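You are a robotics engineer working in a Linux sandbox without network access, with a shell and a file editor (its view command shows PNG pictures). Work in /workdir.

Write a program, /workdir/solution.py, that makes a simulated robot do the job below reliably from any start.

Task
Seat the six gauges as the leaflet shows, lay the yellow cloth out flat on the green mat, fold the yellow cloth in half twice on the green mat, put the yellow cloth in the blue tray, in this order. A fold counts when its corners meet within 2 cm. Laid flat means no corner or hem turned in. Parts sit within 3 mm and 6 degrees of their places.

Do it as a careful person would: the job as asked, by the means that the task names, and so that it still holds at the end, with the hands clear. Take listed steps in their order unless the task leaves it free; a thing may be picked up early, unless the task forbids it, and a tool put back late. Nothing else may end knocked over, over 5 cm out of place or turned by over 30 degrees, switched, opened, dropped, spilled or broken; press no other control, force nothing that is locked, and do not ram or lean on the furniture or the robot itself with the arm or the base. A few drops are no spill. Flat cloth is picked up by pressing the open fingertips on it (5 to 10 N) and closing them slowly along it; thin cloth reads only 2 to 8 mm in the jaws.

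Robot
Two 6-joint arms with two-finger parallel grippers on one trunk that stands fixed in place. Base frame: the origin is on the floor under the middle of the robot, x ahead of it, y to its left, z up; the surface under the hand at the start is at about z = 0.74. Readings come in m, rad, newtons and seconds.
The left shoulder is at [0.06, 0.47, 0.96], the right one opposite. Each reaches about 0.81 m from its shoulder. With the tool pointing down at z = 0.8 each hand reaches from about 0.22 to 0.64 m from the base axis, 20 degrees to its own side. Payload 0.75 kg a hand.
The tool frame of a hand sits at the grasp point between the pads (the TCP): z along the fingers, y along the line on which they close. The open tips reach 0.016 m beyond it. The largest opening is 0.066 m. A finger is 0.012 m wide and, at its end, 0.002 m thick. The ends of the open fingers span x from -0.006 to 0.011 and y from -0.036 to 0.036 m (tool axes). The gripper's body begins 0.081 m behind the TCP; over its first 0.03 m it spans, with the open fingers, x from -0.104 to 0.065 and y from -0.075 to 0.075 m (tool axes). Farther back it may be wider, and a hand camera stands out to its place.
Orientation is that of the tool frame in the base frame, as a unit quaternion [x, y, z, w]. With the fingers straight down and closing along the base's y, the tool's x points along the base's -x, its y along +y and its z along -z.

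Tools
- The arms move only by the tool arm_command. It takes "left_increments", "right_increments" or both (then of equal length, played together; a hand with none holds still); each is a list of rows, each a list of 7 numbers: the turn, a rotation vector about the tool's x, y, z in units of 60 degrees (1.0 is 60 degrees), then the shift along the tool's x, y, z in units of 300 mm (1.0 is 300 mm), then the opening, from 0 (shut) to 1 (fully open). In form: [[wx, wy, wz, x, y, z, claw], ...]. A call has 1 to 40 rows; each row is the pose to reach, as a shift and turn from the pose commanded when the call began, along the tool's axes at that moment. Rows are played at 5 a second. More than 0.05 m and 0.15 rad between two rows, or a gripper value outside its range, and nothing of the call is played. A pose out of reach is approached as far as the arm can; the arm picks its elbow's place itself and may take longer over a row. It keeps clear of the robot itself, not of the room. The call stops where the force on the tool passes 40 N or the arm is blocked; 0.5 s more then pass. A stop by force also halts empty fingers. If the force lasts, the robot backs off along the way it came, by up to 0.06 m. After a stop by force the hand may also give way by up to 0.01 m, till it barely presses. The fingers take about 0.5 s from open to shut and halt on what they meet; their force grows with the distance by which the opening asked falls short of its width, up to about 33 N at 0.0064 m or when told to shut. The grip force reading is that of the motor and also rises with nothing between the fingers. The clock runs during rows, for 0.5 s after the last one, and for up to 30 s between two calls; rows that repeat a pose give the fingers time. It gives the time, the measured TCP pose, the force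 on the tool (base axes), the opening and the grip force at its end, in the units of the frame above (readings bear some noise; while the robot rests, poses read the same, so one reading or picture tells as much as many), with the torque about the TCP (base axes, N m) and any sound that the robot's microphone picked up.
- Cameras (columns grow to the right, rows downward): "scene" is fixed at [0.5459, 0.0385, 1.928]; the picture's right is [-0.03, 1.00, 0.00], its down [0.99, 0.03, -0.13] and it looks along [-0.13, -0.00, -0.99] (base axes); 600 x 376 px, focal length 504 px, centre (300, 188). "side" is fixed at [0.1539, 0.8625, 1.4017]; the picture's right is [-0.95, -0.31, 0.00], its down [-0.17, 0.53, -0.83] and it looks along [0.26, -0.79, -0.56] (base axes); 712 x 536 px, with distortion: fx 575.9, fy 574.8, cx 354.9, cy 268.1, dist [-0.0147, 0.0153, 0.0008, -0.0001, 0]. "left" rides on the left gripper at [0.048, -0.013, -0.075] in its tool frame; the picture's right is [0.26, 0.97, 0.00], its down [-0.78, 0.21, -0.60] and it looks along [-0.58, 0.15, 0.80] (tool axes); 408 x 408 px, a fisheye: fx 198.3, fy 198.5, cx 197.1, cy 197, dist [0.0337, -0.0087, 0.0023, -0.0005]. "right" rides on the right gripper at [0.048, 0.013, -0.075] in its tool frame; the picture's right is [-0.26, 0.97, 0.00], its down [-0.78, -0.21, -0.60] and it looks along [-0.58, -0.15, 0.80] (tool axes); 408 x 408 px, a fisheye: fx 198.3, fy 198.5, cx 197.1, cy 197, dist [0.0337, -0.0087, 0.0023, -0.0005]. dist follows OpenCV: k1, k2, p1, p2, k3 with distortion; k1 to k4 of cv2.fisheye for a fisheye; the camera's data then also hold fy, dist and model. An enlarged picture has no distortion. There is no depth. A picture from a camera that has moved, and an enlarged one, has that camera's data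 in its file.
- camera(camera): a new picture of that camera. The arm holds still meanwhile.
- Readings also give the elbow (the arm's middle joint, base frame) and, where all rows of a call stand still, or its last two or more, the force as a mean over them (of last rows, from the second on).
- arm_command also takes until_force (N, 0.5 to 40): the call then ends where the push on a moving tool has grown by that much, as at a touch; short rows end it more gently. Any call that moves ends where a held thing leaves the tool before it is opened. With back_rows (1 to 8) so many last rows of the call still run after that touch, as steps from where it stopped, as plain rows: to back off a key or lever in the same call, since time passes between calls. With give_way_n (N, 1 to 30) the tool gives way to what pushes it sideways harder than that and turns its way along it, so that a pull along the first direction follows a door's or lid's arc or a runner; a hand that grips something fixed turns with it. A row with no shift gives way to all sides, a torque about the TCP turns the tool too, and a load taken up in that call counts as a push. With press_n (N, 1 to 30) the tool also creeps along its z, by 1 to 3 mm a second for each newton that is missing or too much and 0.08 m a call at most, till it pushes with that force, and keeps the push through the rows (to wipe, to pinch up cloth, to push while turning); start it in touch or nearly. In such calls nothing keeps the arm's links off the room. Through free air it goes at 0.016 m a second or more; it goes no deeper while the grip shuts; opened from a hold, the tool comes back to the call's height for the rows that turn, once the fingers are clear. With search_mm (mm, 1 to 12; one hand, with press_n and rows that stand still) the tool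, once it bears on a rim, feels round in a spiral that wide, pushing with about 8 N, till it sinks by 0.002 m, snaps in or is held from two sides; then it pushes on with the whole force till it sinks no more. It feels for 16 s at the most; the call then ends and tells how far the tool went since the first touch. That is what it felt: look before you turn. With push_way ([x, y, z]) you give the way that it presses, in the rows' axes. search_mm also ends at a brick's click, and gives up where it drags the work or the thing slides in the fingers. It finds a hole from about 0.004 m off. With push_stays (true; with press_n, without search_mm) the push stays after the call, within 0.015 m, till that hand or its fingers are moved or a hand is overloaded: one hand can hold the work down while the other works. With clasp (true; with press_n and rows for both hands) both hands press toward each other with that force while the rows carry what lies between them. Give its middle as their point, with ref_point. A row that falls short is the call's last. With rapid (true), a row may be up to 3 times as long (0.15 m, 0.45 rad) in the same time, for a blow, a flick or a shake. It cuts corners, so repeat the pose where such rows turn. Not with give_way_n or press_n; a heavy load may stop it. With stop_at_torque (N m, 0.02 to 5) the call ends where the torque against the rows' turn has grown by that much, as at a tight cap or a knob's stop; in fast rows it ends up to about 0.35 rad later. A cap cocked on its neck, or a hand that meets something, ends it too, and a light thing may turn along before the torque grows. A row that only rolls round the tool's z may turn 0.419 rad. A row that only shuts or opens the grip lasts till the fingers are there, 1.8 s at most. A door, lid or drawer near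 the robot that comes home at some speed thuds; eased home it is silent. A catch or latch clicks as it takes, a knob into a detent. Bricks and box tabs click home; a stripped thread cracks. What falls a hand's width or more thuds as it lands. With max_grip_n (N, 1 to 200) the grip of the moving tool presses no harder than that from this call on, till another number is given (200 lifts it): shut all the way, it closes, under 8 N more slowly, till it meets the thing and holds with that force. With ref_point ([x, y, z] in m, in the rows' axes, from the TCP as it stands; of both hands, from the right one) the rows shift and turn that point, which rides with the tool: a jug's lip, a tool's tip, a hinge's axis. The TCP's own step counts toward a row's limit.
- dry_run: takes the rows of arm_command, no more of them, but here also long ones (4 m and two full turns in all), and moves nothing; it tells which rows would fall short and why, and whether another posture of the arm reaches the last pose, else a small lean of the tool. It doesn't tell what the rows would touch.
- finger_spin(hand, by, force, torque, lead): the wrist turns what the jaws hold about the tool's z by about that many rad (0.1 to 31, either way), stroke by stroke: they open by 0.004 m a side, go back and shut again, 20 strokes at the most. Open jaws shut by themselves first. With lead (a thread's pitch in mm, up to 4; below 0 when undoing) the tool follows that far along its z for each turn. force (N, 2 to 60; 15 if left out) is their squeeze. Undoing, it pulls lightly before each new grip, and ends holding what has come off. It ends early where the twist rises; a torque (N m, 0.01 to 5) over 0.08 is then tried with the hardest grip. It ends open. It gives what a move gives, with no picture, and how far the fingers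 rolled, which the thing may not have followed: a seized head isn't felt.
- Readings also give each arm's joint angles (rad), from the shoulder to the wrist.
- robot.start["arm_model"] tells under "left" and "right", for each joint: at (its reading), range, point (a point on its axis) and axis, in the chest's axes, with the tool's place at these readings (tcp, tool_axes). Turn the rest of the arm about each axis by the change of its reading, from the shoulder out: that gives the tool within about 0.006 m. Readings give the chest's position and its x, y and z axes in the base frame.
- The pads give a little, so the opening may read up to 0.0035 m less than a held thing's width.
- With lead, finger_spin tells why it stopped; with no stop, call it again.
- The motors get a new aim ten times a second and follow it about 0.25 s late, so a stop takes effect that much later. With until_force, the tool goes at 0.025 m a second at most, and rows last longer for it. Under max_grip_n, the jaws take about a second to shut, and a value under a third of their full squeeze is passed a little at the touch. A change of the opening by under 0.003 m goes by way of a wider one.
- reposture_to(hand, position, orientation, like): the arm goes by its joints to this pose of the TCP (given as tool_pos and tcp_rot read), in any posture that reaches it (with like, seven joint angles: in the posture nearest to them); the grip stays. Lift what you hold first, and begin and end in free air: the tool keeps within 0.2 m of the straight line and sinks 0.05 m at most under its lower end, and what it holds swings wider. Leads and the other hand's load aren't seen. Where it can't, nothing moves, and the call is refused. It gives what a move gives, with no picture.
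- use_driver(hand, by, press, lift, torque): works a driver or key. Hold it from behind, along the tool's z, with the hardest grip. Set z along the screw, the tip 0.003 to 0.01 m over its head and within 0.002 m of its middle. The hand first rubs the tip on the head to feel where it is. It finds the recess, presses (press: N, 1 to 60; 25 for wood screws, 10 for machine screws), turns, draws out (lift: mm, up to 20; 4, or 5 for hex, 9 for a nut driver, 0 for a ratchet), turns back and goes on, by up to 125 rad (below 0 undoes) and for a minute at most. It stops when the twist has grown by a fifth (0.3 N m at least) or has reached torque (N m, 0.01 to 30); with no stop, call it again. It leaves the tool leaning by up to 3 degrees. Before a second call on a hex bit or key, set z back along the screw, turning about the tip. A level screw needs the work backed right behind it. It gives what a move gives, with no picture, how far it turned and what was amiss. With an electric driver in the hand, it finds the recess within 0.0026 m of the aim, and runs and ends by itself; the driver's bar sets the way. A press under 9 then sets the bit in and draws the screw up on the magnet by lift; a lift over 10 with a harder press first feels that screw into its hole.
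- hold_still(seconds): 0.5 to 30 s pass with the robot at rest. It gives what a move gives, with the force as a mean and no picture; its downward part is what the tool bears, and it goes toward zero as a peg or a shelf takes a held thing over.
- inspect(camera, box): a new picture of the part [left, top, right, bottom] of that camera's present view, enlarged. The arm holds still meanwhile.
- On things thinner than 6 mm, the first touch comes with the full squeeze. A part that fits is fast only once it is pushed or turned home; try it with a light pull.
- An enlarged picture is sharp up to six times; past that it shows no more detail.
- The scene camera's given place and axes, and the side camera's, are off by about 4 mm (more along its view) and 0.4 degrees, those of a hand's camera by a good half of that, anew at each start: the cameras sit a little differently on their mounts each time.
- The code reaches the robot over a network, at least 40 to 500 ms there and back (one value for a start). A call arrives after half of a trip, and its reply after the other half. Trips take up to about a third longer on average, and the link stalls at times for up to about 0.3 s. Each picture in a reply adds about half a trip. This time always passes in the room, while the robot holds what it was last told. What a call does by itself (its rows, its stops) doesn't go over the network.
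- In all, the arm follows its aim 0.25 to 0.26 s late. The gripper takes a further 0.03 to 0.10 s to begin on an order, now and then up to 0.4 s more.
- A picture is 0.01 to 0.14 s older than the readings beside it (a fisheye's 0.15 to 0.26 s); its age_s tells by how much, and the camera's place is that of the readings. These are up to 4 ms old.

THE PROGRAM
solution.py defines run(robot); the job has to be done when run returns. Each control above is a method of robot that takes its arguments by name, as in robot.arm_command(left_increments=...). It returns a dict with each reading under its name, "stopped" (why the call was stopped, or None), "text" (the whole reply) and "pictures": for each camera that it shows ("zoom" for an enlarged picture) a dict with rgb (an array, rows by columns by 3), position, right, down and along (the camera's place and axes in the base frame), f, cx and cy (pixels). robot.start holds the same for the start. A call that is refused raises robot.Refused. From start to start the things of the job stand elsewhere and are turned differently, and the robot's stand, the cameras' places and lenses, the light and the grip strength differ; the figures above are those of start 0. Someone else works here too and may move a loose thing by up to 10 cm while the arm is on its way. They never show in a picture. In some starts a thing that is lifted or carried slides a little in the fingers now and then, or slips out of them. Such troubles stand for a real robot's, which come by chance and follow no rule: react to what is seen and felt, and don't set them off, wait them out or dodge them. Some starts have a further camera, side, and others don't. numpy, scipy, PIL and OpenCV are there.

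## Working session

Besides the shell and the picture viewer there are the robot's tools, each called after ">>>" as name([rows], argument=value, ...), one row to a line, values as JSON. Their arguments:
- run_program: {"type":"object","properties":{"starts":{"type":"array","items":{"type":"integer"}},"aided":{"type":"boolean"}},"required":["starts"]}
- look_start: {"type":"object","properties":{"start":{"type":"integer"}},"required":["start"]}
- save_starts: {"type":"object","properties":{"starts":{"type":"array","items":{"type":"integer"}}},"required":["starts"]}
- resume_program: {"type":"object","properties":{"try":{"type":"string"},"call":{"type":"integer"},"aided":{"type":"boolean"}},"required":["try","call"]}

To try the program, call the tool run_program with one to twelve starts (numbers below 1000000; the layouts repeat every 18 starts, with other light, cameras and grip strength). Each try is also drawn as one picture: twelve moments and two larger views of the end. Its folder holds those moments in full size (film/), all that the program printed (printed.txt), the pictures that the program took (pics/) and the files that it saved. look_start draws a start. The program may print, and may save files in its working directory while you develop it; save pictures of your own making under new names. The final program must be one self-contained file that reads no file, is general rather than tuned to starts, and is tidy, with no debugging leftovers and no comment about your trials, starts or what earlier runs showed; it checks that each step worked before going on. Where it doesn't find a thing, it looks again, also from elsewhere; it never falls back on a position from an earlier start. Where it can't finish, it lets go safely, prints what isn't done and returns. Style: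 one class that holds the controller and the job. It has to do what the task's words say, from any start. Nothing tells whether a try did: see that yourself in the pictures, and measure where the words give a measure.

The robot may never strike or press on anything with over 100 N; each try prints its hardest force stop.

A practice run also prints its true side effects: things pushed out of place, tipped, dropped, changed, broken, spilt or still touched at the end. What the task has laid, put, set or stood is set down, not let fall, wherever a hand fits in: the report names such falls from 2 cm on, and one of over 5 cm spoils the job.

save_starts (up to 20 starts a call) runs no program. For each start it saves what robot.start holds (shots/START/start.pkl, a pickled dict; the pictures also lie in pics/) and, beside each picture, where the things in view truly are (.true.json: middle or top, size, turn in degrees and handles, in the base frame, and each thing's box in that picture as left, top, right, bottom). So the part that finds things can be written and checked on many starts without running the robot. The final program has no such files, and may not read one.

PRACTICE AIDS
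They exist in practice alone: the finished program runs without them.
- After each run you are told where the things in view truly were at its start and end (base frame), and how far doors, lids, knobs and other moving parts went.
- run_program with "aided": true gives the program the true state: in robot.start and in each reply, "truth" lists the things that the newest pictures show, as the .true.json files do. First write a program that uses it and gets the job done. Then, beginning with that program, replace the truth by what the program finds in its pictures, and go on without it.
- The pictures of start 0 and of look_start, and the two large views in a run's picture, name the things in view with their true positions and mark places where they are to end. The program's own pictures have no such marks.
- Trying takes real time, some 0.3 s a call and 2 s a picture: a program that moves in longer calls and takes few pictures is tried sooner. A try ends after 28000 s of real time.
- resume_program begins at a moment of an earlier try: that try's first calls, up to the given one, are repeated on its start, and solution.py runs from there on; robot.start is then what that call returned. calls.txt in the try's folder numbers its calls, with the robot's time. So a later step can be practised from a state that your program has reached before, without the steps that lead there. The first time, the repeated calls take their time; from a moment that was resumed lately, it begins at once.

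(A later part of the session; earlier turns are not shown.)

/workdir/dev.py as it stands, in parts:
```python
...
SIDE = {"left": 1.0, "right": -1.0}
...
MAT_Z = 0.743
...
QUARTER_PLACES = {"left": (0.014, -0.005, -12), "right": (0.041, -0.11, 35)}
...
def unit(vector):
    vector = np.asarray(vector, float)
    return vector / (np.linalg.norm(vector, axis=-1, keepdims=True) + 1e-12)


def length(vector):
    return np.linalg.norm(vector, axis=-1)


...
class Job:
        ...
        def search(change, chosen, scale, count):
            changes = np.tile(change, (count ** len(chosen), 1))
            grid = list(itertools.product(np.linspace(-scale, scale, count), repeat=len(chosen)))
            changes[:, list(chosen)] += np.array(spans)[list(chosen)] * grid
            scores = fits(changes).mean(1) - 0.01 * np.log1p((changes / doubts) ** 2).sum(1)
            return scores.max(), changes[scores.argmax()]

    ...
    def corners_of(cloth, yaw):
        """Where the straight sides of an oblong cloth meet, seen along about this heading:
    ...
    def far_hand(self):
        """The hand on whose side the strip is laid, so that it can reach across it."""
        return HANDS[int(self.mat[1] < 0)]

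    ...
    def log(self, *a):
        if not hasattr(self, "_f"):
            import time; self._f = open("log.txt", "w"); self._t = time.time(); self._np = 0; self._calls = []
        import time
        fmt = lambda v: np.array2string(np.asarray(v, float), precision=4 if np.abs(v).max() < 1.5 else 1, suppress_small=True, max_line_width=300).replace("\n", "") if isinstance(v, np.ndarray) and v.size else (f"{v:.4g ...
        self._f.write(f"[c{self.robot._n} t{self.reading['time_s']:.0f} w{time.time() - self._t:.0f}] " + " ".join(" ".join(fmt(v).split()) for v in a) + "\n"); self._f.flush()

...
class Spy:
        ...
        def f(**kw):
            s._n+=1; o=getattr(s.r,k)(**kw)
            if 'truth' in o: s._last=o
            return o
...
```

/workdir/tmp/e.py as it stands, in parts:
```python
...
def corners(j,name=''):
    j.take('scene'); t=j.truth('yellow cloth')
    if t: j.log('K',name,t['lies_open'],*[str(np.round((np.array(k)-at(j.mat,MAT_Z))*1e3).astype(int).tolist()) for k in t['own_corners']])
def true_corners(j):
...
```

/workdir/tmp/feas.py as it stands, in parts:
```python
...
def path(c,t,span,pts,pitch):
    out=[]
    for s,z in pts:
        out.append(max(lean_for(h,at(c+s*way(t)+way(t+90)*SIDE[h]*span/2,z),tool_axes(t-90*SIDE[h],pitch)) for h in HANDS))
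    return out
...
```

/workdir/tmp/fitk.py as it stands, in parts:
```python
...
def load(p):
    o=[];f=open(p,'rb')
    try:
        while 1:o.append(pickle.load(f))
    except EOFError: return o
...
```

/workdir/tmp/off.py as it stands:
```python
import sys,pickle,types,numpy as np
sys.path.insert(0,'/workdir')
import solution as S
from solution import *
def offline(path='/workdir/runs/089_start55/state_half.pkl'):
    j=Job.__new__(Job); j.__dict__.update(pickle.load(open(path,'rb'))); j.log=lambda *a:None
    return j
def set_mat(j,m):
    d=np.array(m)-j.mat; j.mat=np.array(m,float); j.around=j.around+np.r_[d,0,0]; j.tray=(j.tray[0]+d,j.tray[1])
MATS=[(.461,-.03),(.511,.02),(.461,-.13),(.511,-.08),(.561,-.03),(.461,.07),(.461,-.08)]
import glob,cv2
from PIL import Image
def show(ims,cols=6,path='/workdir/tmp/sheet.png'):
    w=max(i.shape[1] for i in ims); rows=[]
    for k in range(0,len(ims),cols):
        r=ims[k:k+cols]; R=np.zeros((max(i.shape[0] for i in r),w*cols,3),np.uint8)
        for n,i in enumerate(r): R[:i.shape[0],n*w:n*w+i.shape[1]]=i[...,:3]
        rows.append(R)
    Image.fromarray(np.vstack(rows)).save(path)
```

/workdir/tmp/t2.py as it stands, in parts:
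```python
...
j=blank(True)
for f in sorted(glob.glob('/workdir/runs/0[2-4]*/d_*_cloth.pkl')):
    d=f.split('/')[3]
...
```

>>> run_program(starts=[72,73,74,75,76,77,78,79,80,81,82,83], aided=true)

```text
start 72: the program ran to its end; ended at 1212 s after 697 calls; force stops 2, the hardest at 40 N; side effects: none; picture: runs/134_start72/film.png
truly, at the start (base frame, m): green plug gauge middle [0.396, 0.455, 0.778], turned 117.0 degrees; orange plug gauge middle [0.449, 0.182, 0.778], turned -88.0 degrees; blue plug gauge middle [0.429, 0.287, 0.778], turned 132.0 degrees; black plug gauge middle [0.367, 0.279, 0.778], turned -102.0 degrees; small ring gauge middle [0.382, 0.208, 0.748], turned -111.0 degrees; large ring gauge middle [0.416, 0.368, 0.75], turned -20.0 degrees; yellow cloth middle [0.371, -0.418, 0.763], its own corners [[0.286, -0.414, 0.754], [0.326, -0.487, 0.742], [0.335, -0.472, 0.775], [0.435, -0.321, 0.741]], 20% lying open; green mat top [0.461, -0.03, 0.743], turned 90.0 degrees; cloth tray top [0.586, -0.365, 0.744], turned -90.0 degrees; blue tray middle [0.586, -0.365, 0.755], turned -90.0 degrees
truly, at the end (base frame, m): green plug gauge middle [0.565, 0.381, 0.792], turned 108.0 degrees; orange plug gauge middle [0.564, 0.333, 0.792], turned -66.0 degrees; blue plug gauge middle [0.564, 0.283, 0.792], turned 148.0 degrees; black plug gauge middle [0.563, 0.231, 0.792], turned -26.0 degrees; small ring gauge middle [0.51, 0.354, 0.778], turned -87.0 degrees; large ring gauge middle [0.509, 0.262, 0.78], turned -21.0 degrees; yellow cloth middle [0.584, -0.361, 0.749], its own corners [[0.661, -0.293, 0.748], [0.65, -0.295, 0.745], [0.651, -0.307, 0.746], [0.657, -0.298, 0.75]], 26% lying open; green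 mat top [0.461, -0.03, 0.743], turned 90.0 degrees; cloth tray top [0.586, -0.365, 0.744], turned -90.0 degrees
Trying again: a pose is out of reach
Trying again: a pose is out of reach
Trying again: a pose is out of reach
Trying again: a pose is out of reach

start 73: the program ran to its end; ended at 1010 s after 531 calls; force stops 1, the hardest at 40 N; side effects: none; picture: runs/134_start73/film.png
truly, at the start (base frame, m): green plug gauge middle [0.341, 0.231, 0.778], turned -74.0 degrees; orange plug gauge middle [0.33, 0.326, 0.778], turned -102.0 degrees; blue plug gauge middle [0.43, 0.564, 0.778], turned 67.0 degrees; black plug gauge middle [0.47, 0.445, 0.778], turned -1.0 degrees; small ring gauge middle [0.372, 0.417, 0.748], turned -155.0 degrees; large ring gauge middle [0.526, 0.507, 0.75], turned 5.0 degrees; yellow cloth middle [0.414, -0.378, 0.759], its own corners [[0.354, -0.329, 0.765], [0.393, -0.428, 0.742], [0.354, -0.422, 0.741], [0.449, -0.274, 0.741]], 19% lying open; green mat top [0.511, 0.02, 0.743], turned 90.0 degrees; cloth tray top [0.636, -0.315, 0.744], turned -90.0 degrees; gauge stand middle [0.586, 0.355, 0.762], turned -90.0 degrees
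truly, at the end (base frame, m): green plug gauge middle [0.618, 0.43, 0.792], turned 3.0 degrees; orange plug gauge middle [0.619, 0.382, 0.792], turned -20.0 degrees; blue plug gauge middle [0.619, 0.332, 0.792], turned -2.0 degrees; black plug gauge middle [0.62, 0.28, 0.792], turned -48.0 degrees; small ring gauge middle [0.564, 0.402, 0.778], turned -151.0 degrees; large ring gauge middle [0.565, 0.31, 0.78], turned -69.0 degrees; yellow cloth middle [0.63, -0.311, 0.751], its own corners [[0.69, -0.228, 0.75], [0.696, -0.248, 0.745], [0.696, -0.251, 0.755], [0.688, -0.246, 0.745]], 26% lying open; green mat top [0.511, 0.02, 0.743], turned 90.0 degrees; cloth tray top [0.636, -0.315, 0.744], turned -90.0 degrees

start 74: the program ran to its end; ended at 1457 s after 803 calls; force stops 2, the hardest at 40 N; side effects: none; picture: runs/134_start74/film.png
truly, at the start (base frame, m): green plug gauge middle [0.304, 0.08, 0.778], turned -22.0 degrees; orange plug gauge middle [0.355, 0.314, 0.778], turned -51.0 degrees; blue plug gauge middle [0.424, 0.256, 0.778], turned -6.0 degrees; black plug gauge middle [0.32, 0.217, 0.778], turned -40.0 degrees; small ring gauge middle [0.415, 0.347, 0.748], turned -18.0 degrees; large ring gauge middle [0.379, 0.111, 0.75], turned 79.0 degrees; yellow cloth middle [0.389, -0.525, 0.76], its own corners [[0.323, -0.467, 0.767], [0.364, -0.608, 0.742], [0.347, -0.574, 0.783], [0.394, -0.398, 0.741]], 23% lying open; green mat top [0.461, -0.13, 0.743], turned 90.0 degrees; cloth tray top [0.586, -0.465, 0.744], turned -90.0 degrees; gauge stand middle [0.536, 0.205, 0.762], turned -90.0 degrees; blue tray middle [0.586, -0.465, 0.755], turned -90.0 degrees
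truly, at the end (base frame, m): green plug gauge middle [0.567, 0.28, 0.792], turned 14.0 degrees; orange plug gauge middle [0.567, 0.232, 0.792], turned 12.0 degrees; blue plug gauge middle [0.568, 0.182, 0.792], turned 15.0 degrees; black plug gauge middle [0.568, 0.13, 0.792], turned 41.0 degrees; small ring gauge middle [0.512, 0.252, 0.778], turned -14.0 degrees; large ring gauge middle [0.513, 0.16, 0.78], turned 92.0 degrees; yellow cloth middle [0.594, -0.468, 0.751], its own corners [[0.684, -0.426, 0.745], [0.669, -0.426, 0.758], [0.676, -0.418, 0.763], [0.65, -0.407, 0.749]], 25% lying open; green mat top [0.461, -0.13, 0.743], turned 90.0 degrees; cloth tray top [0.586, -0.465, 0.744], turned -90.0 degrees
Trying again: stopped in row 9 (left hand): the held thing left the tool; the commanded pose is now the measured one
Trying again: the left hand cannot reach [ 0.57 -0.04  0.78]
Trying again: the left hand cannot reach [ 0.54 -0.06  0.78]
Trying again: the left hand cannot reach [ 0.59 -0.03  0.78]

start 75: the program ran to its end; ended at 671 s after 371 calls; force stops 0; side effects: none; picture: runs/134_start75/film.png
truly, at the start (base frame, m): green plug gauge middle [0.359, 0.158, 0.778], turned 139.0 degrees; orange plug gauge middle [0.404, 0.238, 0.778], turned 56.0 degrees; blue plug gauge middle [0.359, 0.373, 0.778], turned 77.0 degrees; black plug gauge middle [0.493, 0.293, 0.778], turned -75.0 degrees; small ring gauge middle [0.341, 0.296, 0.748], turned 77.0 degrees; large ring gauge middle [0.483, 0.192, 0.75], turned -93.0 degrees; yellow cloth middle [0.414, -0.431, 0.757], its own corners [[0.323, -0.428, 0.741], [0.39, -0.515, 0.742], [0.428, -0.516, 0.77], [0.453, -0.299, 0.742]], 28% lying open; green mat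 top [0.511, -0.08, 0.743], turned 90.0 degrees; cloth tray top [0.636, -0.415, 0.744], turned -90.0 degrees; gauge stand middle [0.586, 0.255, 0.762], turned -90.0 degrees
truly, at the end (base frame, m): green plug gauge middle [0.618, 0.33, 0.792], turned -148.0 degrees; orange plug gauge middle [0.618, 0.282, 0.792], turned 113.0 degrees; blue plug gauge middle [0.619, 0.232, 0.792], turned 151.0 degrees; black plug gauge middle [0.62, 0.18, 0.792], turned -9.0 degrees; small ring gauge middle [0.563, 0.301, 0.778], turned 92.0 degrees; large ring gauge middle [0.564, 0.209, 0.78], turned -156.0 degrees; yellow cloth middle [0.64, -0.42, 0.749], its own corners [[0.714, -0.346, 0.751], [0.706, -0.347, 0.753], [0.7, -0.357, 0.745], [0.702, -0.353, 0.747]], 26% lying open; green mat top [0.511, -0.08, 0.743], turned 90.0 degrees; cloth tray top [0.636, -0.415, 0.744], turned -90.0 degrees
Trying again: the left hand cannot reach [0.63 0.02 0.78]

start 76: the program ran to its end; ended at 1471 s after 753 calls; force stops 0; side effects: none; picture: runs/134_start76/film.png
truly, at the start (base frame, m): green plug gauge middle [0.548, 0.408, 0.778], turned 90.0 degrees; orange plug gauge middle [0.392, 0.222, 0.778], turned 108.0 degrees; blue plug gauge middle [0.465, 0.452, 0.778], turned -143.0 degrees; black plug gauge middle [0.409, 0.29, 0.778], turned 135.0 degrees; small ring gauge middle [0.524, 0.318, 0.748], turned 100.0 degrees; large ring gauge middle [0.52, 0.236, 0.75], turned 157.0 degrees; yellow cloth middle [0.467, -0.405, 0.766], its own corners [[0.39, -0.392, 0.777], [0.471, -0.473, 0.742], [0.438, -0.471, 0.764], [0.486, -0.292, 0.741]], 19% lying open; green mat top [0.561, -0.03, 0.743], turned 90.0 degrees; cloth tray top [0.686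, -0.365, 0.744], turned -90.0 degrees; gauge stand middle [0.636, 0.305, 0.762], turned -90.0 degrees
truly, at the end (base frame, m): green plug gauge middle [0.673, 0.379, 0.792], turned 127.0 degrees; orange plug gauge middle [0.671, 0.331, 0.792], turned 172.0 degrees; blue plug gauge middle [0.67, 0.281, 0.792], turned -87.0 degrees; black plug gauge middle [0.669, 0.229, 0.792], turned -159.0 degrees; small ring gauge middle [0.623, 0.35, 0.787], turned 99.0 degrees; large ring gauge middle [0.52, 0.236, 0.75], turned 157.0 degrees; yellow cloth middle [0.527, -0.032, 0.748], its own corners [[0.405, 0.111, 0.744], [0.395, -0.156, 0.758], [0.671, -0.176, 0.747], [0.658, 0.112, 0.748]], 88% lying open; green mat top [0.561, -0.03, 0.743], turned 90.0 degrees; cloth tray top [0.686, -0.365, 0.744], turned -90.0 degrees; gauge stand middle [0.641, 0.304, 0.762], turned -91.0 degrees; blue tray middle [0.686, -0.365, 0.755], turned -90.0 degrees
Trying again: the left wrist would have to flip
Trying again: a pose is out of reach
Trying again: the small ring gauge is out of reach
Trying again: the small ring gauge is no longer where it stood
Trying again: the small ring gauge is no longer where it stood
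Trying again: the small ring gauge is no longer where it stood
Trying again: the small ring gauge is no longer where it stood
Trying again: the small ring gauge is no longer where it stood
Trying again: the left hand cannot reach [0.66 0.06 0.78]
Trying again: the left hand cannot reach [0.66 0.06 0.78]
Trying again: the left hand cannot reach [0.66 0.07 0.78]

start 77: the program ran to its end; ended at 1028 s after 526 calls; force stops 2, the hardest at 40 N; side effects: none; picture: runs/134_start77/film.png
truly, at the start (base frame, m): green plug gauge middle [0.396, 0.424, 0.778], turned -175.0 degrees; orange plug gauge middle [0.29, 0.345, 0.778], turned 66.0 degrees; blue plug gauge middle [0.466, 0.57, 0.778], turned 43.0 degrees; black plug gauge middle [0.312, 0.459, 0.778], turned 74.0 degrees; small ring gauge middle [0.324, 0.541, 0.748], turned 170.0 degrees; large ring gauge middle [0.391, 0.348, 0.75], turned -123.0 degrees; yellow cloth middle [0.32, -0.278, 0.762], its own corners [[0.28, -0.208, 0.763], [0.29, -0.348, 0.742], [0.268, -0.312, 0.785], [0.363, -0.171, 0.741]], 21% lying open; green mat top [0.461, 0.07, 0.743], turned 90.0 degrees; cloth tray top [0.586, -0.265, 0.744], turned -90.0 degrees; gauge stand middle [0.536, 0.405, 0.762], turned -90.0 degrees; blue tray middle [0.586, -0.265, 0.755], turned -90.0 degrees
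truly, at the end (base frame, m): green plug gauge middle [0.569, 0.479, 0.792], turned -167.0 degrees; orange plug gauge middle [0.569, 0.431, 0.792], turned -171.0 degrees; blue plug gauge middle [0.568, 0.382, 0.792], turned 19.0 degrees; black plug gauge middle [0.568, 0.329, 0.792], turned -39.0 degrees; small ring gauge middle [0.513, 0.451, 0.778], turned 153.0 degrees; large ring gauge middle [0.513, 0.36, 0.78], turned -129.0 degrees; yellow cloth middle [0.59, -0.251, 0.748], its own corners [[0.657, -0.187, 0.745], [0.668, -0.191, 0.75], [0.67, -0.193, 0.752], [0.647, -0.202, 0.762]], 26% lying open; green mat top [0.461, 0.07, 0.743], turned 90.0 degrees; cloth tray top [0.586, -0.265, 0.744], turned -90.0 degrees
Trying again: the large ring gauge is no longer where it stood

start 78: the program ran to its end; ended at 1556 s after 845 calls; force stops 1, the hardest at 40 N; side effects: none; picture: runs/134_start78/film.png
truly, at the start (base frame, m): green plug gauge middle [0.294, 0.396, 0.778], turned 69.0 degrees; orange plug gauge middle [0.315, 0.206, 0.778], turned -22.0 degrees; blue plug gauge middle [0.388, 0.423, 0.778], turned 13.0 degrees; black plug gauge middle [0.303, 0.263, 0.778], turned -62.0 degrees; small ring gauge middle [0.421, 0.352, 0.748], turned 102.0 degrees; large ring gauge middle [0.43, 0.277, 0.75], turned -69.0 degrees; yellow cloth middle [0.384, -0.365, 0.762], its own corners [[0.311, -0.377, 0.755], [0.346, -0.46, 0.742], [0.34, -0.42, 0.781], [0.427, -0.267, 0.741]], 21% lying open; green mat top [0.461, -0.03, 0.743], turned 90.0 degrees; cloth tray top [0.586, -0.365, 0.744], turned -90.0 degrees; gauge stand middle [0.536, 0.305, 0.762], turned -90.0 degrees
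truly, at the end (base frame, m): green plug gauge middle [0.566, 0.381, 0.792], turned -170.0 degrees; orange plug gauge middle [0.342, 0.227, 0.752], turned -56.0 degrees; blue plug gauge middle [0.388, 0.423, 0.778], turned 13.0 degrees; black plug gauge middle [0.303, 0.263, 0.778], turned -62.0 degrees; small ring gauge middle [0.421, 0.352, 0.748], turned 102.0 degrees; large ring gauge middle [0.43, 0.277, 0.75], turned -69.0 degrees; yellow cloth middle [0.406, -0.059, 0.756], its own corners [[0.392, 0.047, 0.744], [0.378, -0.175, 0.763], [0.33, -0.004, 0.765], [0.451, 0.078, 0.753]], 34% lying open; green mat top [0.461, -0.03, 0.743], turned 90.0 degrees; cloth tray top [0.586, -0.365, 0.744], turned -90.0 degrees; blue tray middle [0.586, -0.365, 0.755], turned -90.0 degrees; leaflet middle [0.812, -0.044, 0.873], turned -91.0 degrees
Trying again: stopped in row 8 (left hand): the held thing left the tool; the commanded pose is now the measured one
Trying again: stopped in row 8 (left hand): the held thing left the tool; the commanded pose is now the measured one
Trying again: the orange plug gauge is not in view
Trying again: the orange plug gauge is not in view
Trying again: the orange plug gauge is not in view
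Trying again: the orange plug gauge is not in view
Trying again: the orange plug gauge is not in view
Trying again: the orange plug gauge is not in view
Trying again: a pose is out of reach
Trying again: a pose is out of reach
Trying again: a pose is out of reach
Trying again: a pose is out of reach
Trying again: a pose is out of reach

start 79: the program ran to its end; ended at 1579 s after 900 calls; force stops 0; side effects: none; picture: runs/134_start79/film.png
truly, at the start (base frame, m): green plug gauge middle [0.484, 0.467, 0.778], turned 177.0 degrees; orange plug gauge middle [0.368, 0.253, 0.778], turned -34.0 degrees; blue plug gauge middle [0.544, 0.392, 0.778], turned 83.0 degrees; black plug gauge middle [0.435, 0.273, 0.778], turned -10.0 degrees; small ring gauge middle [0.456, 0.35, 0.748], turned 23.0 degrees; large ring gauge middle [0.429, 0.206, 0.75], turned -86.0 degrees; yellow cloth middle [0.392, -0.421, 0.762], its own corners [[0.32, -0.421, 0.77], [0.367, -0.497, 0.742], [0.356, -0.473, 0.777], [0.414, -0.316, 0.741]], 20% lying open; green mat top [0.511, -0.08, 0.743], turned 90.0 degrees; cloth tray top [0.636, -0.415, 0.744], turned -90.0 degrees; gauge stand middle [0.586, 0.255, 0.762], turned -90.0 degrees; blue tray middle [0.636, -0.415, 0.755], turned -90.0 degrees
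truly, at the end (base frame, m): green plug gauge middle [0.617, 0.33, 0.792], turned -156.0 degrees; orange plug gauge middle [0.618, 0.282, 0.792], turned 33.0 degrees; blue plug gauge middle [0.618, 0.232, 0.792], turned 130.0 degrees; black plug gauge middle [0.618, 0.18, 0.792], turned 62.0 degrees; small ring gauge middle [0.563, 0.302, 0.778], turned 19.0 degrees; large ring gauge middle [0.563, 0.21, 0.78], turned -48.0 degrees; yellow cloth middle [0.6, -0.069, 0.75], its own corners [[0.564, 0.093, 0.745], [0.497, -0.183, 0.744], [0.555, -0.214, 0.744], [0.612, 0.06, 0.744]], 46% lying open; green mat top [0.511, -0.08, 0.743], turned 90.0 degrees; cloth tray top [0.636, -0.415, 0.744], turned -90.0 degrees; gauge stand middle [0.588, 0.254, 0.762], turned -90.0 degrees; blue tray middle [0.636, -0.415, 0.755], turned -90.0 degrees; leaflet middle [0.83, -0.065, 0.873], turned -87.0 degrees; knurled spindle nut middle [0.556, 0.49, 0.749], turned -90.0 degrees
Trying again: a pose is out of reach
Trying again: a pose is out of reach
Trying again: a pose is out of reach
Trying again: a pose is out of reach
Trying again: a pose is out of reach
Trying again: a pose is out of reach
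Trying again: a pose is out of reach
Trying again: a pose is out of reach
Trying again: the left hand does not hold the cloth
Trying again: a pose is out of reach

start 80: the program ran to its end; ended at 757 s after 418 calls; force stops 1, the hardest at 40 N; side effects: none; picture: runs/134_start80/film.png
truly, at the start (base frame, m): green plug gauge middle [0.49, 0.268, 0.778], turned -117.0 degrees; orange plug gauge middle [0.485, 0.221, 0.778], turned 19.0 degrees; blue plug gauge middle [0.331, 0.305, 0.778], turned -124.0 degrees; black plug gauge middle [0.34, 0.245, 0.778], turned -2.0 degrees; small ring gauge middle [0.446, 0.375, 0.748], turned 133.0 degrees; large ring gauge middle [0.476, 0.478, 0.75], turned 43.0 degrees; yellow cloth middle [0.382, -0.397, 0.761], its own corners [[0.317, -0.393, 0.763], [0.343, -0.469, 0.742], [0.319, -0.442, 0.769], [0.428, -0.301, 0.741]], 20% lying open; green mat top [0.511, -0.03, 0.743], turned 90.0 degrees; cloth tray top [0.636, -0.365, 0.744], turned -90.0 degrees; gauge stand middle [0.586, 0.305, 0.762], turned -90.0 degrees
truly, at the end (base frame, m): green plug gauge middle [0.618, 0.38, 0.792], turned -101.0 degrees; orange plug gauge middle [0.617, 0.332, 0.792], turned 34.0 degrees; blue plug gauge middle [0.617, 0.282, 0.792], turned -41.0 degrees; black plug gauge middle [0.617, 0.23, 0.792], turned 83.0 degrees; small ring gauge middle [0.562, 0.353, 0.778], turned 131.0 degrees; large ring gauge middle [0.562, 0.261, 0.78], turned 19.0 degrees; yellow cloth middle [0.64, -0.363, 0.75], its own corners [[0.716, -0.302, 0.749], [0.692, -0.292, 0.745], [0.71, -0.295, 0.745], [0.701, -0.307, 0.752]], 25% lying open; green mat top [0.511, -0.03, 0.743], turned 90.0 degrees;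 cloth tray top [0.636, -0.365, 0.744], turned -90.0 degrees
Trying again: stopped in row 4 (right hand): the held thing left the tool; the commanded pose is now the measured one

start 81: the program ran to its end; ended at 755 s after 381 calls; force stops 1, the hardest at 40 N; side effects: none; picture: runs/134_start81/film.png
truly, at the start (base frame, m): green plug gauge middle [0.307, 0.277, 0.778], turned 156.0 degrees; orange plug gauge middle [0.371, 0.408, 0.778], turned 45.0 degrees; blue plug gauge middle [0.406, 0.279, 0.778], turned -116.0 degrees; black plug gauge middle [0.29, 0.517, 0.778], turned -46.0 degrees; small ring gauge middle [0.443, 0.486, 0.748], turned 22.0 degrees; large ring gauge middle [0.301, 0.215, 0.75], turned 109.0 degrees; yellow cloth middle [0.4, -0.42, 0.763], its own corners [[0.307, -0.442, 0.751], [0.355, -0.51, 0.742], [0.355, -0.478, 0.781], [0.47, -0.29, 0.743]], 25% lying open; green mat top [0.461, -0.03, 0.743], turned 90.0 degrees; cloth tray top [0.586, -0.365, 0.744], turned -90.0 degrees; gauge stand middle [0.536, 0.305, 0.762], turned -90.0 degrees; blue tray middle [0.586, -0.365, 0.755], turned -90.0 degrees
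truly, at the end (base frame, m): green plug gauge middle [0.567, 0.379, 0.792], turned -179.0 degrees; orange plug gauge middle [0.568, 0.332, 0.792], turned 42.0 degrees; blue plug gauge middle [0.568, 0.282, 0.792], turned -95.0 degrees; black plug gauge middle [0.569, 0.23, 0.792], turned 58.0 degrees; small ring gauge middle [0.512, 0.351, 0.778], turned 7.0 degrees; large ring gauge middle [0.514, 0.259, 0.78], turned 131.0 degrees; yellow cloth middle [0.593, -0.364, 0.749], its own corners [[0.661, -0.301, 0.746], [0.663, -0.303, 0.749], [0.673, -0.304, 0.752], [0.667, -0.311, 0.751]], 26% lying open; green mat top [0.461, -0.03, 0.743], turned 90.0 degrees; cloth tray top [0.586, -0.365, 0.744], turned -90.0 degrees

start 82: the program ran to its end; ended at 1461 s after 787 calls; force stops 0; side effects: none; picture: runs/134_start82/film.png
truly, at the start (base frame, m): green plug gauge middle [0.439, 0.33, 0.778], turned -18.0 degrees; orange plug gauge middle [0.383, 0.235, 0.778], turned 7.0 degrees; blue plug gauge middle [0.54, 0.399, 0.778], turned 71.0 degrees; black plug gauge middle [0.468, 0.26, 0.778], turned 7.0 degrees; small ring gauge middle [0.485, 0.468, 0.748], turned 75.0 degrees; large ring gauge middle [0.53, 0.251, 0.75], turned 88.0 degrees; yellow cloth middle [0.457, -0.421, 0.761], its own corners [[0.392, -0.425, 0.773], [0.47, -0.495, 0.742], [0.448, -0.486, 0.743], [0.451, -0.3, 0.741]], 21% lying open; green mat top [0.561, -0.03, 0.743], turned 90.0 degrees; cloth tray top [0.686, -0.365, 0.744], turned -90.0 degrees; gauge stand middle [0.636, 0.305, 0.762], turned -90.0 degrees
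truly, at the end (base frame, m): green plug gauge middle [0.67, 0.379, 0.792], turned 38.0 degrees; orange plug gauge middle [0.673, 0.331, 0.792], turned 92.0 degrees; blue plug gauge middle [0.675, 0.282, 0.792], turned 134.0 degrees; black plug gauge middle [0.678, 0.229, 0.792], turned 76.0 degrees; small ring gauge middle [0.617, 0.349, 0.778], turned 67.0 degrees; large ring gauge middle [0.621, 0.257, 0.78], turned 93.0 degrees; yellow cloth middle [0.634, -0.036, 0.748], its own corners [[0.527, 0.11, 0.754], [0.627, 0.104, 0.744], [0.642, -0.184, 0.746], [0.546, -0.176, 0.744]], 63% lying open; green mat top [0.561, -0.03, 0.743], turned 90.0 degrees; leaflet middle [0.864, 0.035, 0.873], turned -90.0 degrees; gauge stand middle [0.644, 0.302, 0.762], turned -87.0 degrees; blue tray middle [0.686, -0.365, 0.755], turned -90.0 degrees; knurled spindle nut middle [0.606, 0.54, 0.749], turned -90.0 degrees
Trying again: a pose is out of reach
Trying again: the left hand cannot reach [0.66 0.06 0.78]
Trying again: the left hand cannot reach [0.67 0.08 0.78]
Trying again: stopped in row 14 (left hand): the arm was blocked (arm near the other arm); the commanded pose is now the measured one
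Trying again: stopped in row 14 (left hand): the arm was blocked (arm near the other arm); the commanded pose is now the measured one
Trying again: a pose is out of reach
Trying again: a pose is out of reach
Trying again: a pose is out of reach

start 83: the program ran to its end; ended at 1117 s after 721 calls; force stops 0; side effects: none; picture: runs/134_start83/film.png
truly, at the start (base frame, m): green plug gauge middle [0.415, 0.409, 0.778], turned 58.0 degrees; orange plug gauge middle [0.345, 0.155, 0.778], turned -159.0 degrees; blue plug gauge middle [0.331, 0.231, 0.778], turned 63.0 degrees; black plug gauge middle [0.43, 0.14, 0.778], turned 1.0 degrees; small ring gauge middle [0.335, 0.406, 0.748], turned -140.0 degrees; large ring gauge middle [0.422, 0.241, 0.75], turned 90.0 degrees; yellow cloth middle [0.362, -0.429, 0.763], its own corners [[0.284, -0.436, 0.756], [0.348, -0.496, 0.742], [0.31, -0.474, 0.768], [0.378, -0.315, 0.741]], 20% lying open; green mat top [0.461, -0.08, 0.743], turned 90.0 degrees; cloth tray top [0.586, -0.415, 0.744], turned -90.0 degrees; gauge stand middle [0.536, 0.255, 0.762], turned -90.0 degrees
truly, at the end (base frame, m): green plug gauge middle [0.566, 0.331, 0.792], turned 51.0 degrees; orange plug gauge middle [0.364, 0.19, 0.752], turned 143.0 degrees; blue plug gauge middle [0.331, 0.231, 0.778], turned 63.0 degrees; black plug gauge middle [0.43, 0.14, 0.778], turned 1.0 degrees; small ring gauge middle [0.335, 0.406, 0.748], turned -140.0 degrees; large ring gauge middle [0.422, 0.241, 0.75], turned 90.0 degrees; yellow cloth middle [0.588, -0.416, 0.751], its own corners [[0.667, -0.35, 0.754], [0.645, -0.369, 0.748], [0.645, -0.346, 0.745], [0.646, -0.349, 0.75]], 25% lying open; green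 mat top [0.461, -0.08, 0.743], turned 90.0 degrees; cloth tray top [0.586, -0.415, 0.744], turned -90.0 degrees
Trying again: stopped in row 8 (left hand): the held thing left the tool; the commanded pose is now the measured one
Trying again: the orange plug gauge is not in view
Trying again: the orange plug gauge is not in view
Trying again: the orange plug gauge is not in view
Trying again: the orange plug gauge is not in view
Trying again: the orange plug gauge is not in view
Trying again: the orange plug gauge is not in view
Trying again: the orange plug gauge is not in view
Trying again: a pose is out of reach
Trying again: a pose is out of reach
```

```bash
cd /workdir; cat > bs.sh <<'EOF'
#!/bin/bash
# batch summary: bs.sh RUNNUMBER
for d in runs/$1_*; do echo "== $d $(tail -2 $d/printed.txt | grep -i error | cut -c1-200)"; grep -E "GAUGES|TROUBLE|FOLD1|TRUEGAP|ALL DONE|FAILED|OUT OF" $d/log.txt | sed -E 's/\[c([0-9]+) t[0-9]+ w([0-9]+)\]/\1\/\2/' | cut -c1-90 | tr '\n' ';'; echo; echo "  areas: $(grep ' CLOTH ' $d/log.txt | sed -E 's/.*f([0-9]) area ([0-9.]{1,4}).*/\2/' | tr '\n' ' ')"; done
EOF
chmod +x bs.sh; ./bs.sh 134
```

```text
== runs/134_start72 
155/376 GAUGES DONE 6;324/901 FOLD1;359/978 TROUBLE a pose is out of reach;367/984 TROUBLE a pose is out of reach;392/1030 TROUBLE a pose is out of reach;497/1358 TROUBLE a pose is out of reach;593/1569 FOLD1;664/1707 TRUEGAP 0 True False 20;674/1719 TRUEGAP 1 True False 20;696/1767 TRUEGAP 2 True True 17;697/1768 ALL DONE;
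  areas: 0.19 0.22 0.30 0.23 0.22 0.46 0.93 0.83 0.95 0.48 0.49 0.49 0.49 0.20 0.19 0.16 0.31 0.38 0.63 0.51 0.53 0.80 0.97 0.48 0.47 0.47 0.25 0.25 0.24 
== runs/134_start73 
142/358 GAUGES DONE 6;428/1230 FOLD1;498/1393 TRUEGAP 0 True False 30;508/1405 TRUEGAP 1 True False 30;530/1455 TRUEGAP 2 True True 24;531/1455 ALL DONE;
  areas: 0.14 0.31 0.20 0.39 0.56 0.59 0.65 0.64 0.73 0.81 0.81 0.97 0.92 0.95 0.48 0.48 0.47 0.25 0.25 0.23 
== runs/134_start74 
127/298 TROUBLE held stopped in row 9 (left hand): the held thing left the tool; the comma;127/298 TROUBLE stopped in row 9 (left hand): the held thing left the tool; the commanded ;153/347 GAUGES DONE 6;184/469 TROUBLE the left hand cannot reach [ 0.57 -0.04 0.78];207/542 TROUBLE the left hand cannot reach [ 0.54 -0.06 0.78];259/699 TROUBLE the left hand cannot reach [ 0.59 -0.03 0.78];700/1813 FOLD1;770/1957 TRUEGAP 0 True False 42;780/1969 TRUEGAP 1 True False 43;802/2020 TRUEGAP 2 True True 39;803/2020 ALL DONE;
  areas: 0.19 0.33 0.30 0.38 0.33 0.34 0.28 0.37 0.43 0.46 0.34 0.34 0.40 0.45 0.68 0.93 0.77 0.82 0.95 0.80 0.94 0.79 0.80 0.92 0.75 0.90 0.76 0.93 0.48 0.48 0.48 0.26 0.26 0.22 
== runs/134_start75 
128/316 GAUGES DONE 6;158/429 TROUBLE the left hand cannot reach [0.63 0.02 0.78];278/764 FOLD1;338/918 TRUEGAP 0 True False 28;348/933 TRUEGAP 1 True False 30;370/1005 TRUEGAP 2 True True 19;371/1006 ALL DONE;
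  areas: 0.24 0.45 0.37 0.71 0.80 0.93 0.79 0.97 0.49 0.48 0.24 0.25 0.24 
== runs/134_start76 
73/171 TROUBLE the left wrist would have to flip;133/326 TROUBLE held the left wrist would have to flip;134/329 TROUBLE a pose is out of reach;149/350 TROUBLE the small ring gauge is out of reach;165/368 TROUBLE the small ring gauge is no longer where it stood;181/387 TROUBLE the small ring gauge is no longer where it stood;197/404 TROUBLE the small ring gauge is no longer where it stood;213/423 TROUBLE the small ring gauge is no longer where it stood;229/441 TROUBLE the small ring gauge is no longer where it stood;243/457 GAUGES FAILED not all gauges could be seated;256/470 GAUGES DONE 4;307/684 TROUBLE the left hand cannot reach [0.66 0.06 0.78];376/962 TROUBLE the left hand cannot reach [0.66 0.06 0.78];436/1152 TROUBLE the left hand cannot reach [0.66 0.07 0.78];753/1928 OUT OF TIME;753/1928 FAILED ;
  areas: 0.14 0.22 0.25 0.27 0.31 0.39 0.31 0.32 0.30 0.37 0.46 0.75 0.79 0.85 0.91 0.89 0.78 0.93 0.82 0.89 0.88 0.78 0.91 0.73 
== runs/134_start77 
118/322 TROUBLE the large ring gauge is no longer where it stood;154/387 GAUGES DONE 6;241/705 FOLD1;302/881 TRUEGAP 0 True False 30;312/898 TRUEGAP 1 True False 29;334/964 TRUEGAP 2 False True 30;434/1280 FOLD1;494/1417 TRUEGAP 0 True False 24;503/1430 TRUEGAP 1 True False 24;525/1491 TRUEGAP 2 True True 27;526/1492 ALL DONE;
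  areas: 0.18 0.16 0.64 0.76 0.96 0.48 0.48 0.25 0.25 0.22 0.24 0.50 0.77 0.95 0.49 0.49 0.26 0.26 0.24 
== runs/134_start78 
26/38 TROUBLE held stopped in row 8 (left hand): the held thing left the tool; the command;26/38 TROUBLE stopped in row 8 (left hand): the held thing left the tool; the commanded po;64/125 TROUBLE held stopped in row 8 (left hand): the held thing left the tool; the comman;64/125 TROUBLE stopped in row 8 (left hand): the held thing left the tool; the commanded p;77/148 TROUBLE the orange plug gauge is not in view;90/169 TROUBLE the orange plug gauge is not in view;103/196 TROUBLE the orange plug gauge is not in view;116/215 TROUBLE the orange plug gauge is not in view;129/238 TROUBLE the orange plug gauge is not in view;142/261 TROUBLE the orange plug gauge is not in view;155/282 GAUGES FAILED not all gauges could be seated;167/307 GAUGES DONE 1;323/789 FOLD1;374/919 TROUBLE a pose is out of reach;555/1356 FOLD1;601/1441 TROUBLE a pose is out of reach;609/1448 TROUBLE a pose is out of reach;617/1454 TROUBLE a pose is out of reach;625/1461 TROUBLE a pose is out of reach;735/1727 FOLD1;797/1864 TRUEGAP 0 True False 23;807/1878 TRUEGAP 1 True False 22;829/1934 TRUEGAP 2 False True 24;845/1987 OUT OF TIME;845/1987 FAILED ;
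  areas: 0.17 0.28 0.60 0.95 0.82 0.92 0.79 0.95 0.49 0.49 0.38 0.51 0.93 0.83 0.94 0.79 0.95 0.82 0.95 0.48 0.48 0.48 0.48 0.48 0.48 0.48 0.50 0.48 0.95 0.83 0.95 0.49 0.49 0.24 0.25 0.21 
== runs/134_start79 
153/373 GAUGES DONE 6;262/710 FOLD1;296/784 TROUBLE a pose is out of reach;303/791 TROUBLE a pose is out of reach;311/798 TROUBLE a pose is out of reach;319/805 TROUBLE a pose is out of reach;327/812 TROUBLE a pose is out of reach;410/1009 FOLD1;529/1266 FOLD1;585/1366 TROUBLE a pose is out of reach;610/1414 TROUBLE a pose is out of reach;787/1810 FOLD1;843/1904 TROUBLE a pose is out of reach;865/1934 TROUBLE the left hand does not hold the cloth;873/1940 TROUBLE a pose is out of reach;900/1992 OUT OF TIME;900/1992 FAILED ;
  areas: 0.19 0.21 0.60 0.85 0.96 0.49 0.48 0.48 0.48 0.48 0.48 0.48 0.65 0.97 0.81 0.96 0.48 0.46 0.85 0.95 0.81 0.98 0.49 0.49 0.48 0.47 0.47 0.46 0.35 0.43 0.64 0.94 0.79 0.92 0.83 0.97 0.48 0.47 0.46 0.46 0.46 0.46 0.46 
== runs/134_start80 
139/355 GAUGES DONE 6;231/619 TROUBLE stopped in row 4 (right hand): the held thing left the tool; the commanded;314/810 FOLD1;385/999 TRUEGAP 0 True False 16;395/1013 TRUEGAP 1 True False 16;417/1074 TRUEGAP 2 True True 26;418/1075 ALL DONE;
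  areas: 0.18 0.39 0.40 0.81 0.81 0.82 0.83 0.95 0.82 0.96 0.48 0.48 0.48 0.25 0.25 0.23 
== runs/134_start81 
157/412 GAUGES DONE 6;287/838 FOLD1;348/1003 TRUEGAP 0 True False 13;358/1018 TRUEGAP 1 True False 14;380/1094 TRUEGAP 2 True True 14;381/1094 ALL DONE;
  areas: 0.19 0.34 0.40 0.67 0.75 0.82 0.98 0.50 0.50 0.25 0.25 0.23 
== runs/134_start82 
73/153 TROUBLE a pose is out of reach;159/375 GAUGES DONE 6;188/487 TROUBLE the left hand cannot reach [0.66 0.06 0.78];253/715 TROUBLE the left hand cannot reach [0.67 0.08 0.78];691/1843 FOLD1;726/1908 TROUBLE stopped in row 14 (left hand): the arm was blocked (arm near the other ar;734/1914 TROUBLE stopped in row 14 (left hand): the arm was blocked (arm near the other ar;742/1920 TROUBLE a pose is out of reach;753/1928 TROUBLE a pose is out of reach;761/1935 TROUBLE a pose is out of reach;787/1990 OUT OF TIME;787/1990 FAILED ;
  areas: 0.19 0.28 0.29 0.36 0.27 0.38 0.74 0.85 0.80 0.90 0.80 0.89 0.81 0.89 0.80 0.95 0.82 0.91 0.78 0.90 0.82 0.85 0.78 0.92 0.82 0.83 0.79 0.92 0.49 0.49 0.49 0.49 0.49 0.49 0.49 
== runs/134_start83 
52/104 TROUBLE held stopped in row 8 (left hand): the held thing left the tool; the comman;52/104 TROUBLE stopped in row 8 (left hand): the held thing left the tool; the commanded p;66/125 TROUBLE the orange plug gauge is not in view;80/147 TROUBLE the orange plug gauge is not in view;94/168 TROUBLE the orange plug gauge is not in view;108/194 TROUBLE the orange plug gauge is not in view;122/212 TROUBLE the orange plug gauge is not in view;136/232 TROUBLE the orange plug gauge is not in view;150/258 TROUBLE the orange plug gauge is not in view;164/276 GAUGES FAILED not all gauges could be seated;177/304 GAUGES DONE 1;352/814 FOLD1;387/884 TROUBLE a pose is out of reach;415/940 TROUBLE a pose is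 out of reach;627/1411 FOLD1;688/1544 TRUEGAP 0 True False 29;698/1556 TRUEGAP 1 True False 27;720/1605 TRUEGAP 2 True True 30;721/1606 ALL DONE;
  areas: 0.10 0.16 0.34 0.55 0.83 0.92 0.83 0.95 0.47 0.48 0.48 0.43 0.62 0.95 0.88 0.78 0.93 0.84 0.93 0.82 0.93 0.48 0.48 0.25 0.25 0.23 
```

```bash
cd /workdir && cat > tmp/fs.py <<'EOF'
# fold statistics of a batch: corner offsets in the quarter's own frame
import sys,glob,pickle,re; sys.path.insert(0,'/workdir/tmp')
from off import *
def frame(j,c,tray):
    far=j.far_hand(); k=j.corners_of(c,QUARTER_PLACES[far][2]) 
    return k
ims=[]
for d in sorted(glob.glob('/workdir/runs/%s_*'%sys.argv[1])):
    L=open(d+'/log.txt').read().split('\n'); prev=None
    st=sorted(glob.glob(d+'/state_n*f2.pkl'),key=lambda f:int(re.search(r'_n(\d+)f',f).group(1)))
    if not st: continue
    j=offline(st[0]); far=j.far_hand()
    dumps={int(f[-14:-10]):f for f in glob.glob(d+'/d_*_cloth.pkl')}
    ns=sorted(dumps); f2=[int(re.search(r'_n(\d+)f',f).group(1)) for f in st]
    for n in f2:
        i=ns.index(n)
        if ns[i-1] in f2: continue
        D0=pickle.load(open(dumps[ns[i-1]],'rb')); D=pickle.load(open(dumps[n],'rb'))
        k0=np.array(D0['truth']['own_corners']); k=np.array(D['truth']['own_corners'])
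        # identify: left/right end, upper/lower by x
        order=[]
        for side in (1,-1):
            idx=[a for a in range(4) if (k0[a,1]-k0[:,1].mean())*side>0]; idx.sort(key=lambda a:-k0[a,0]); order+=idx  # lower(protruding), upper
        c0=j.corners_of(D0['cloth'],0); al=unit(c0[0]-c0[1]); out=np.array([al[1],-al[0]])
        h=[(k0[order[a]]-k0[order[a+1]])[:2]@np.array([out,al]).T*1e3 for a in (0,2)]
        q=j.corners_of(D['cloth'],QUARTER_PLACES[far][2]); ahead=unit(q[2:].sum(0)-q[:2].sum(0)); hem=np.array([-ahead[1],ahead[0]])*SIDE[far]
        tip=q[3 if far=='left' else 2]
        top=[0,1] if far=='right' else [2,3]; bot=[2,3] if far=='right' else [0,1]
        seq=[order[bot[1]],order[bot[0]],order[top[0]],order[top[1]]]
        print(d[-2:],far[0],'strip(step,aside) L',h[0].round().astype(int),'R',h[1].round().astype(int),'z',((k0[order,2]-MAT_Z)*1e3).round().astype(int),'| quarter bottom..top (along,hem,z)',*[np.r_[(k[a,:2]-tip)@np.array([ahead,hem]).T*1e3,(k[a,2]-MAT_Z)*1e3].round().astype(int).tolist() for a in seq],'gap',round(length(k[:,None]-k).max()*1e3),'sides',(length(np.roll(q,-1,0)-q)*1e3).round().astype(int))
        ims+=[D0['cloth']['image'],D['cloth']['image']]
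        g=glob.glob(d+'/z_%04d_qs.jpg'%(n+1)); ims.append(cv2.resize(cv2.imread(g[0])[...,::-1],(360,270)) if g else np.zeros((10,10,3),np.uint8))
show([cv2.resize(i,None,fx=min(1,340/i.shape[1]),fy=min(1,340/i.shape[1])) for i in ims],6)
EOF
python3 tmp/fs.py 134; grep -h "hem depth\|PINCH\|recentre" runs/134_start7[345]/log.txt | grep -A4 "hem depth" | cut -c1-80 | tr '\n' ';'
```

```text
72 r strip(step,aside) L [10 10] R [3 2] z [5 6 5 6] | quarter bottom..top (along,hem,z) [-15, -18, 9] [-3, -21, 1] [3, -11, 15] [-10, -16, 13] gap 20 sides [150 151 153 152]
73 l strip(step,aside) L [16  5] R [12  4] z [1 4 1 4] | quarter bottom..top (along,hem,z) [-10, -32, 1] [-15, -2, 3] [-11, -16, 1] [-14, -20, 11] gap 30 sides [145 146 169 157]
74 r strip(step,aside) L [5 7] R [ 23 -14] z [14 10 13  7] | quarter bottom..top (along,hem,z) [-25, -45, 11] [-14, -5, 6] [-3, -21, 21] [-10, -31, 19] gap 42 sides [147 149 165 154]
75 r strip(step,aside) L [8 4] R [10 -1] z [4 6 1 4] | quarter bottom..top (along,hem,z) [-30, -10, 9] [-15, -7, 4] [-4, 2, 9] [-6, -8, 10] gap 28 sides [145 148 150 158]
77 l strip(step,aside) L [13 -1] R [ 7 -1] z [1 3 5 8] | quarter bottom..top (along,hem,z) [-8, -1, 1] [-4, 1, 10] [-3, -4, 12] [0, -27, 13] gap 30 sides [149 149 148 153]
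77 l strip(step,aside) L [14  2] R [ 10 -13] z [ 1  4  8 20] | quarter bottom..top (along,hem,z) [-15, -14, 1] [-8, -10, 4] [-3, -1, 9] [-18, -9, 24] gap 24 sides [149 150 160 157]
78 r strip(step,aside) L [6 3] R [ 7 13] z [10 10 10  8] | quarter bottom..top (along,hem,z) [-16, -14, 7] [-19, -12, 1] [-9, -5, 21] [-5, -24, 15] gap 23 sides [147 153 155 143]
80 r strip(step,aside) L [ 6 14] R [ 12 -13] z [ 2  7  4 14] | quarter bottom..top (along,hem,z) [-14, -13, 1] [-8, 0, 1] [-4, -9, 10] [-16, -9, 12] gap 16 sides [147 152 147 158]
81 r strip(step,aside) L [ 8 15] R [11  4] z [5 3 1 5] | quarter bottom..top (along,hem,z) [-7, -14, 1] [-2, -17, 5] [-2, -7, 8] [-4, -21, 7] gap 13 sides [144 148 157 153]
83 r strip(step,aside) L [5 5] R [14  8] z [6 6 1 8] | quarter bottom..top (along,hem,z) [-8, -9, 1] [-22, -8, 13] [-8, -4, 30] [-4, -18, 14] gap 29 sides [150 153 152 148]
[c475 t910 w1317] hem depth 5;[c475 t910 w1317] recentre left [0. 3.2];[c475 t910 w1317] recentre right [0. 2.2];[c481 t921 w1334] PINCH l1.8mm/10N;[c486 t928 w1351] PINCH r2.2mm/11N;--;[c747 t1371 w1899] hem depth 8;[c747 t1371 w1899] recentre right [ 0.1 -3.5];[c753 t1382 w1919] PINCH r2.5mm/9N;[c758 t1388 w1930] PINCH l2.1mm/9N;[c790 t1436 w1987] PINCH r4.7mm/3N;--;[c315 t574 w839] hem depth 5;[c315 t574 w839] recentre right [-0.0239 1.4998];[c321 t585 w861] PINCH r2.4mm/13N;[c326 t592 w879] PINCH l2.1mm/10N;[c358 t648 w960] PINCH r4.2mm/4N;
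```

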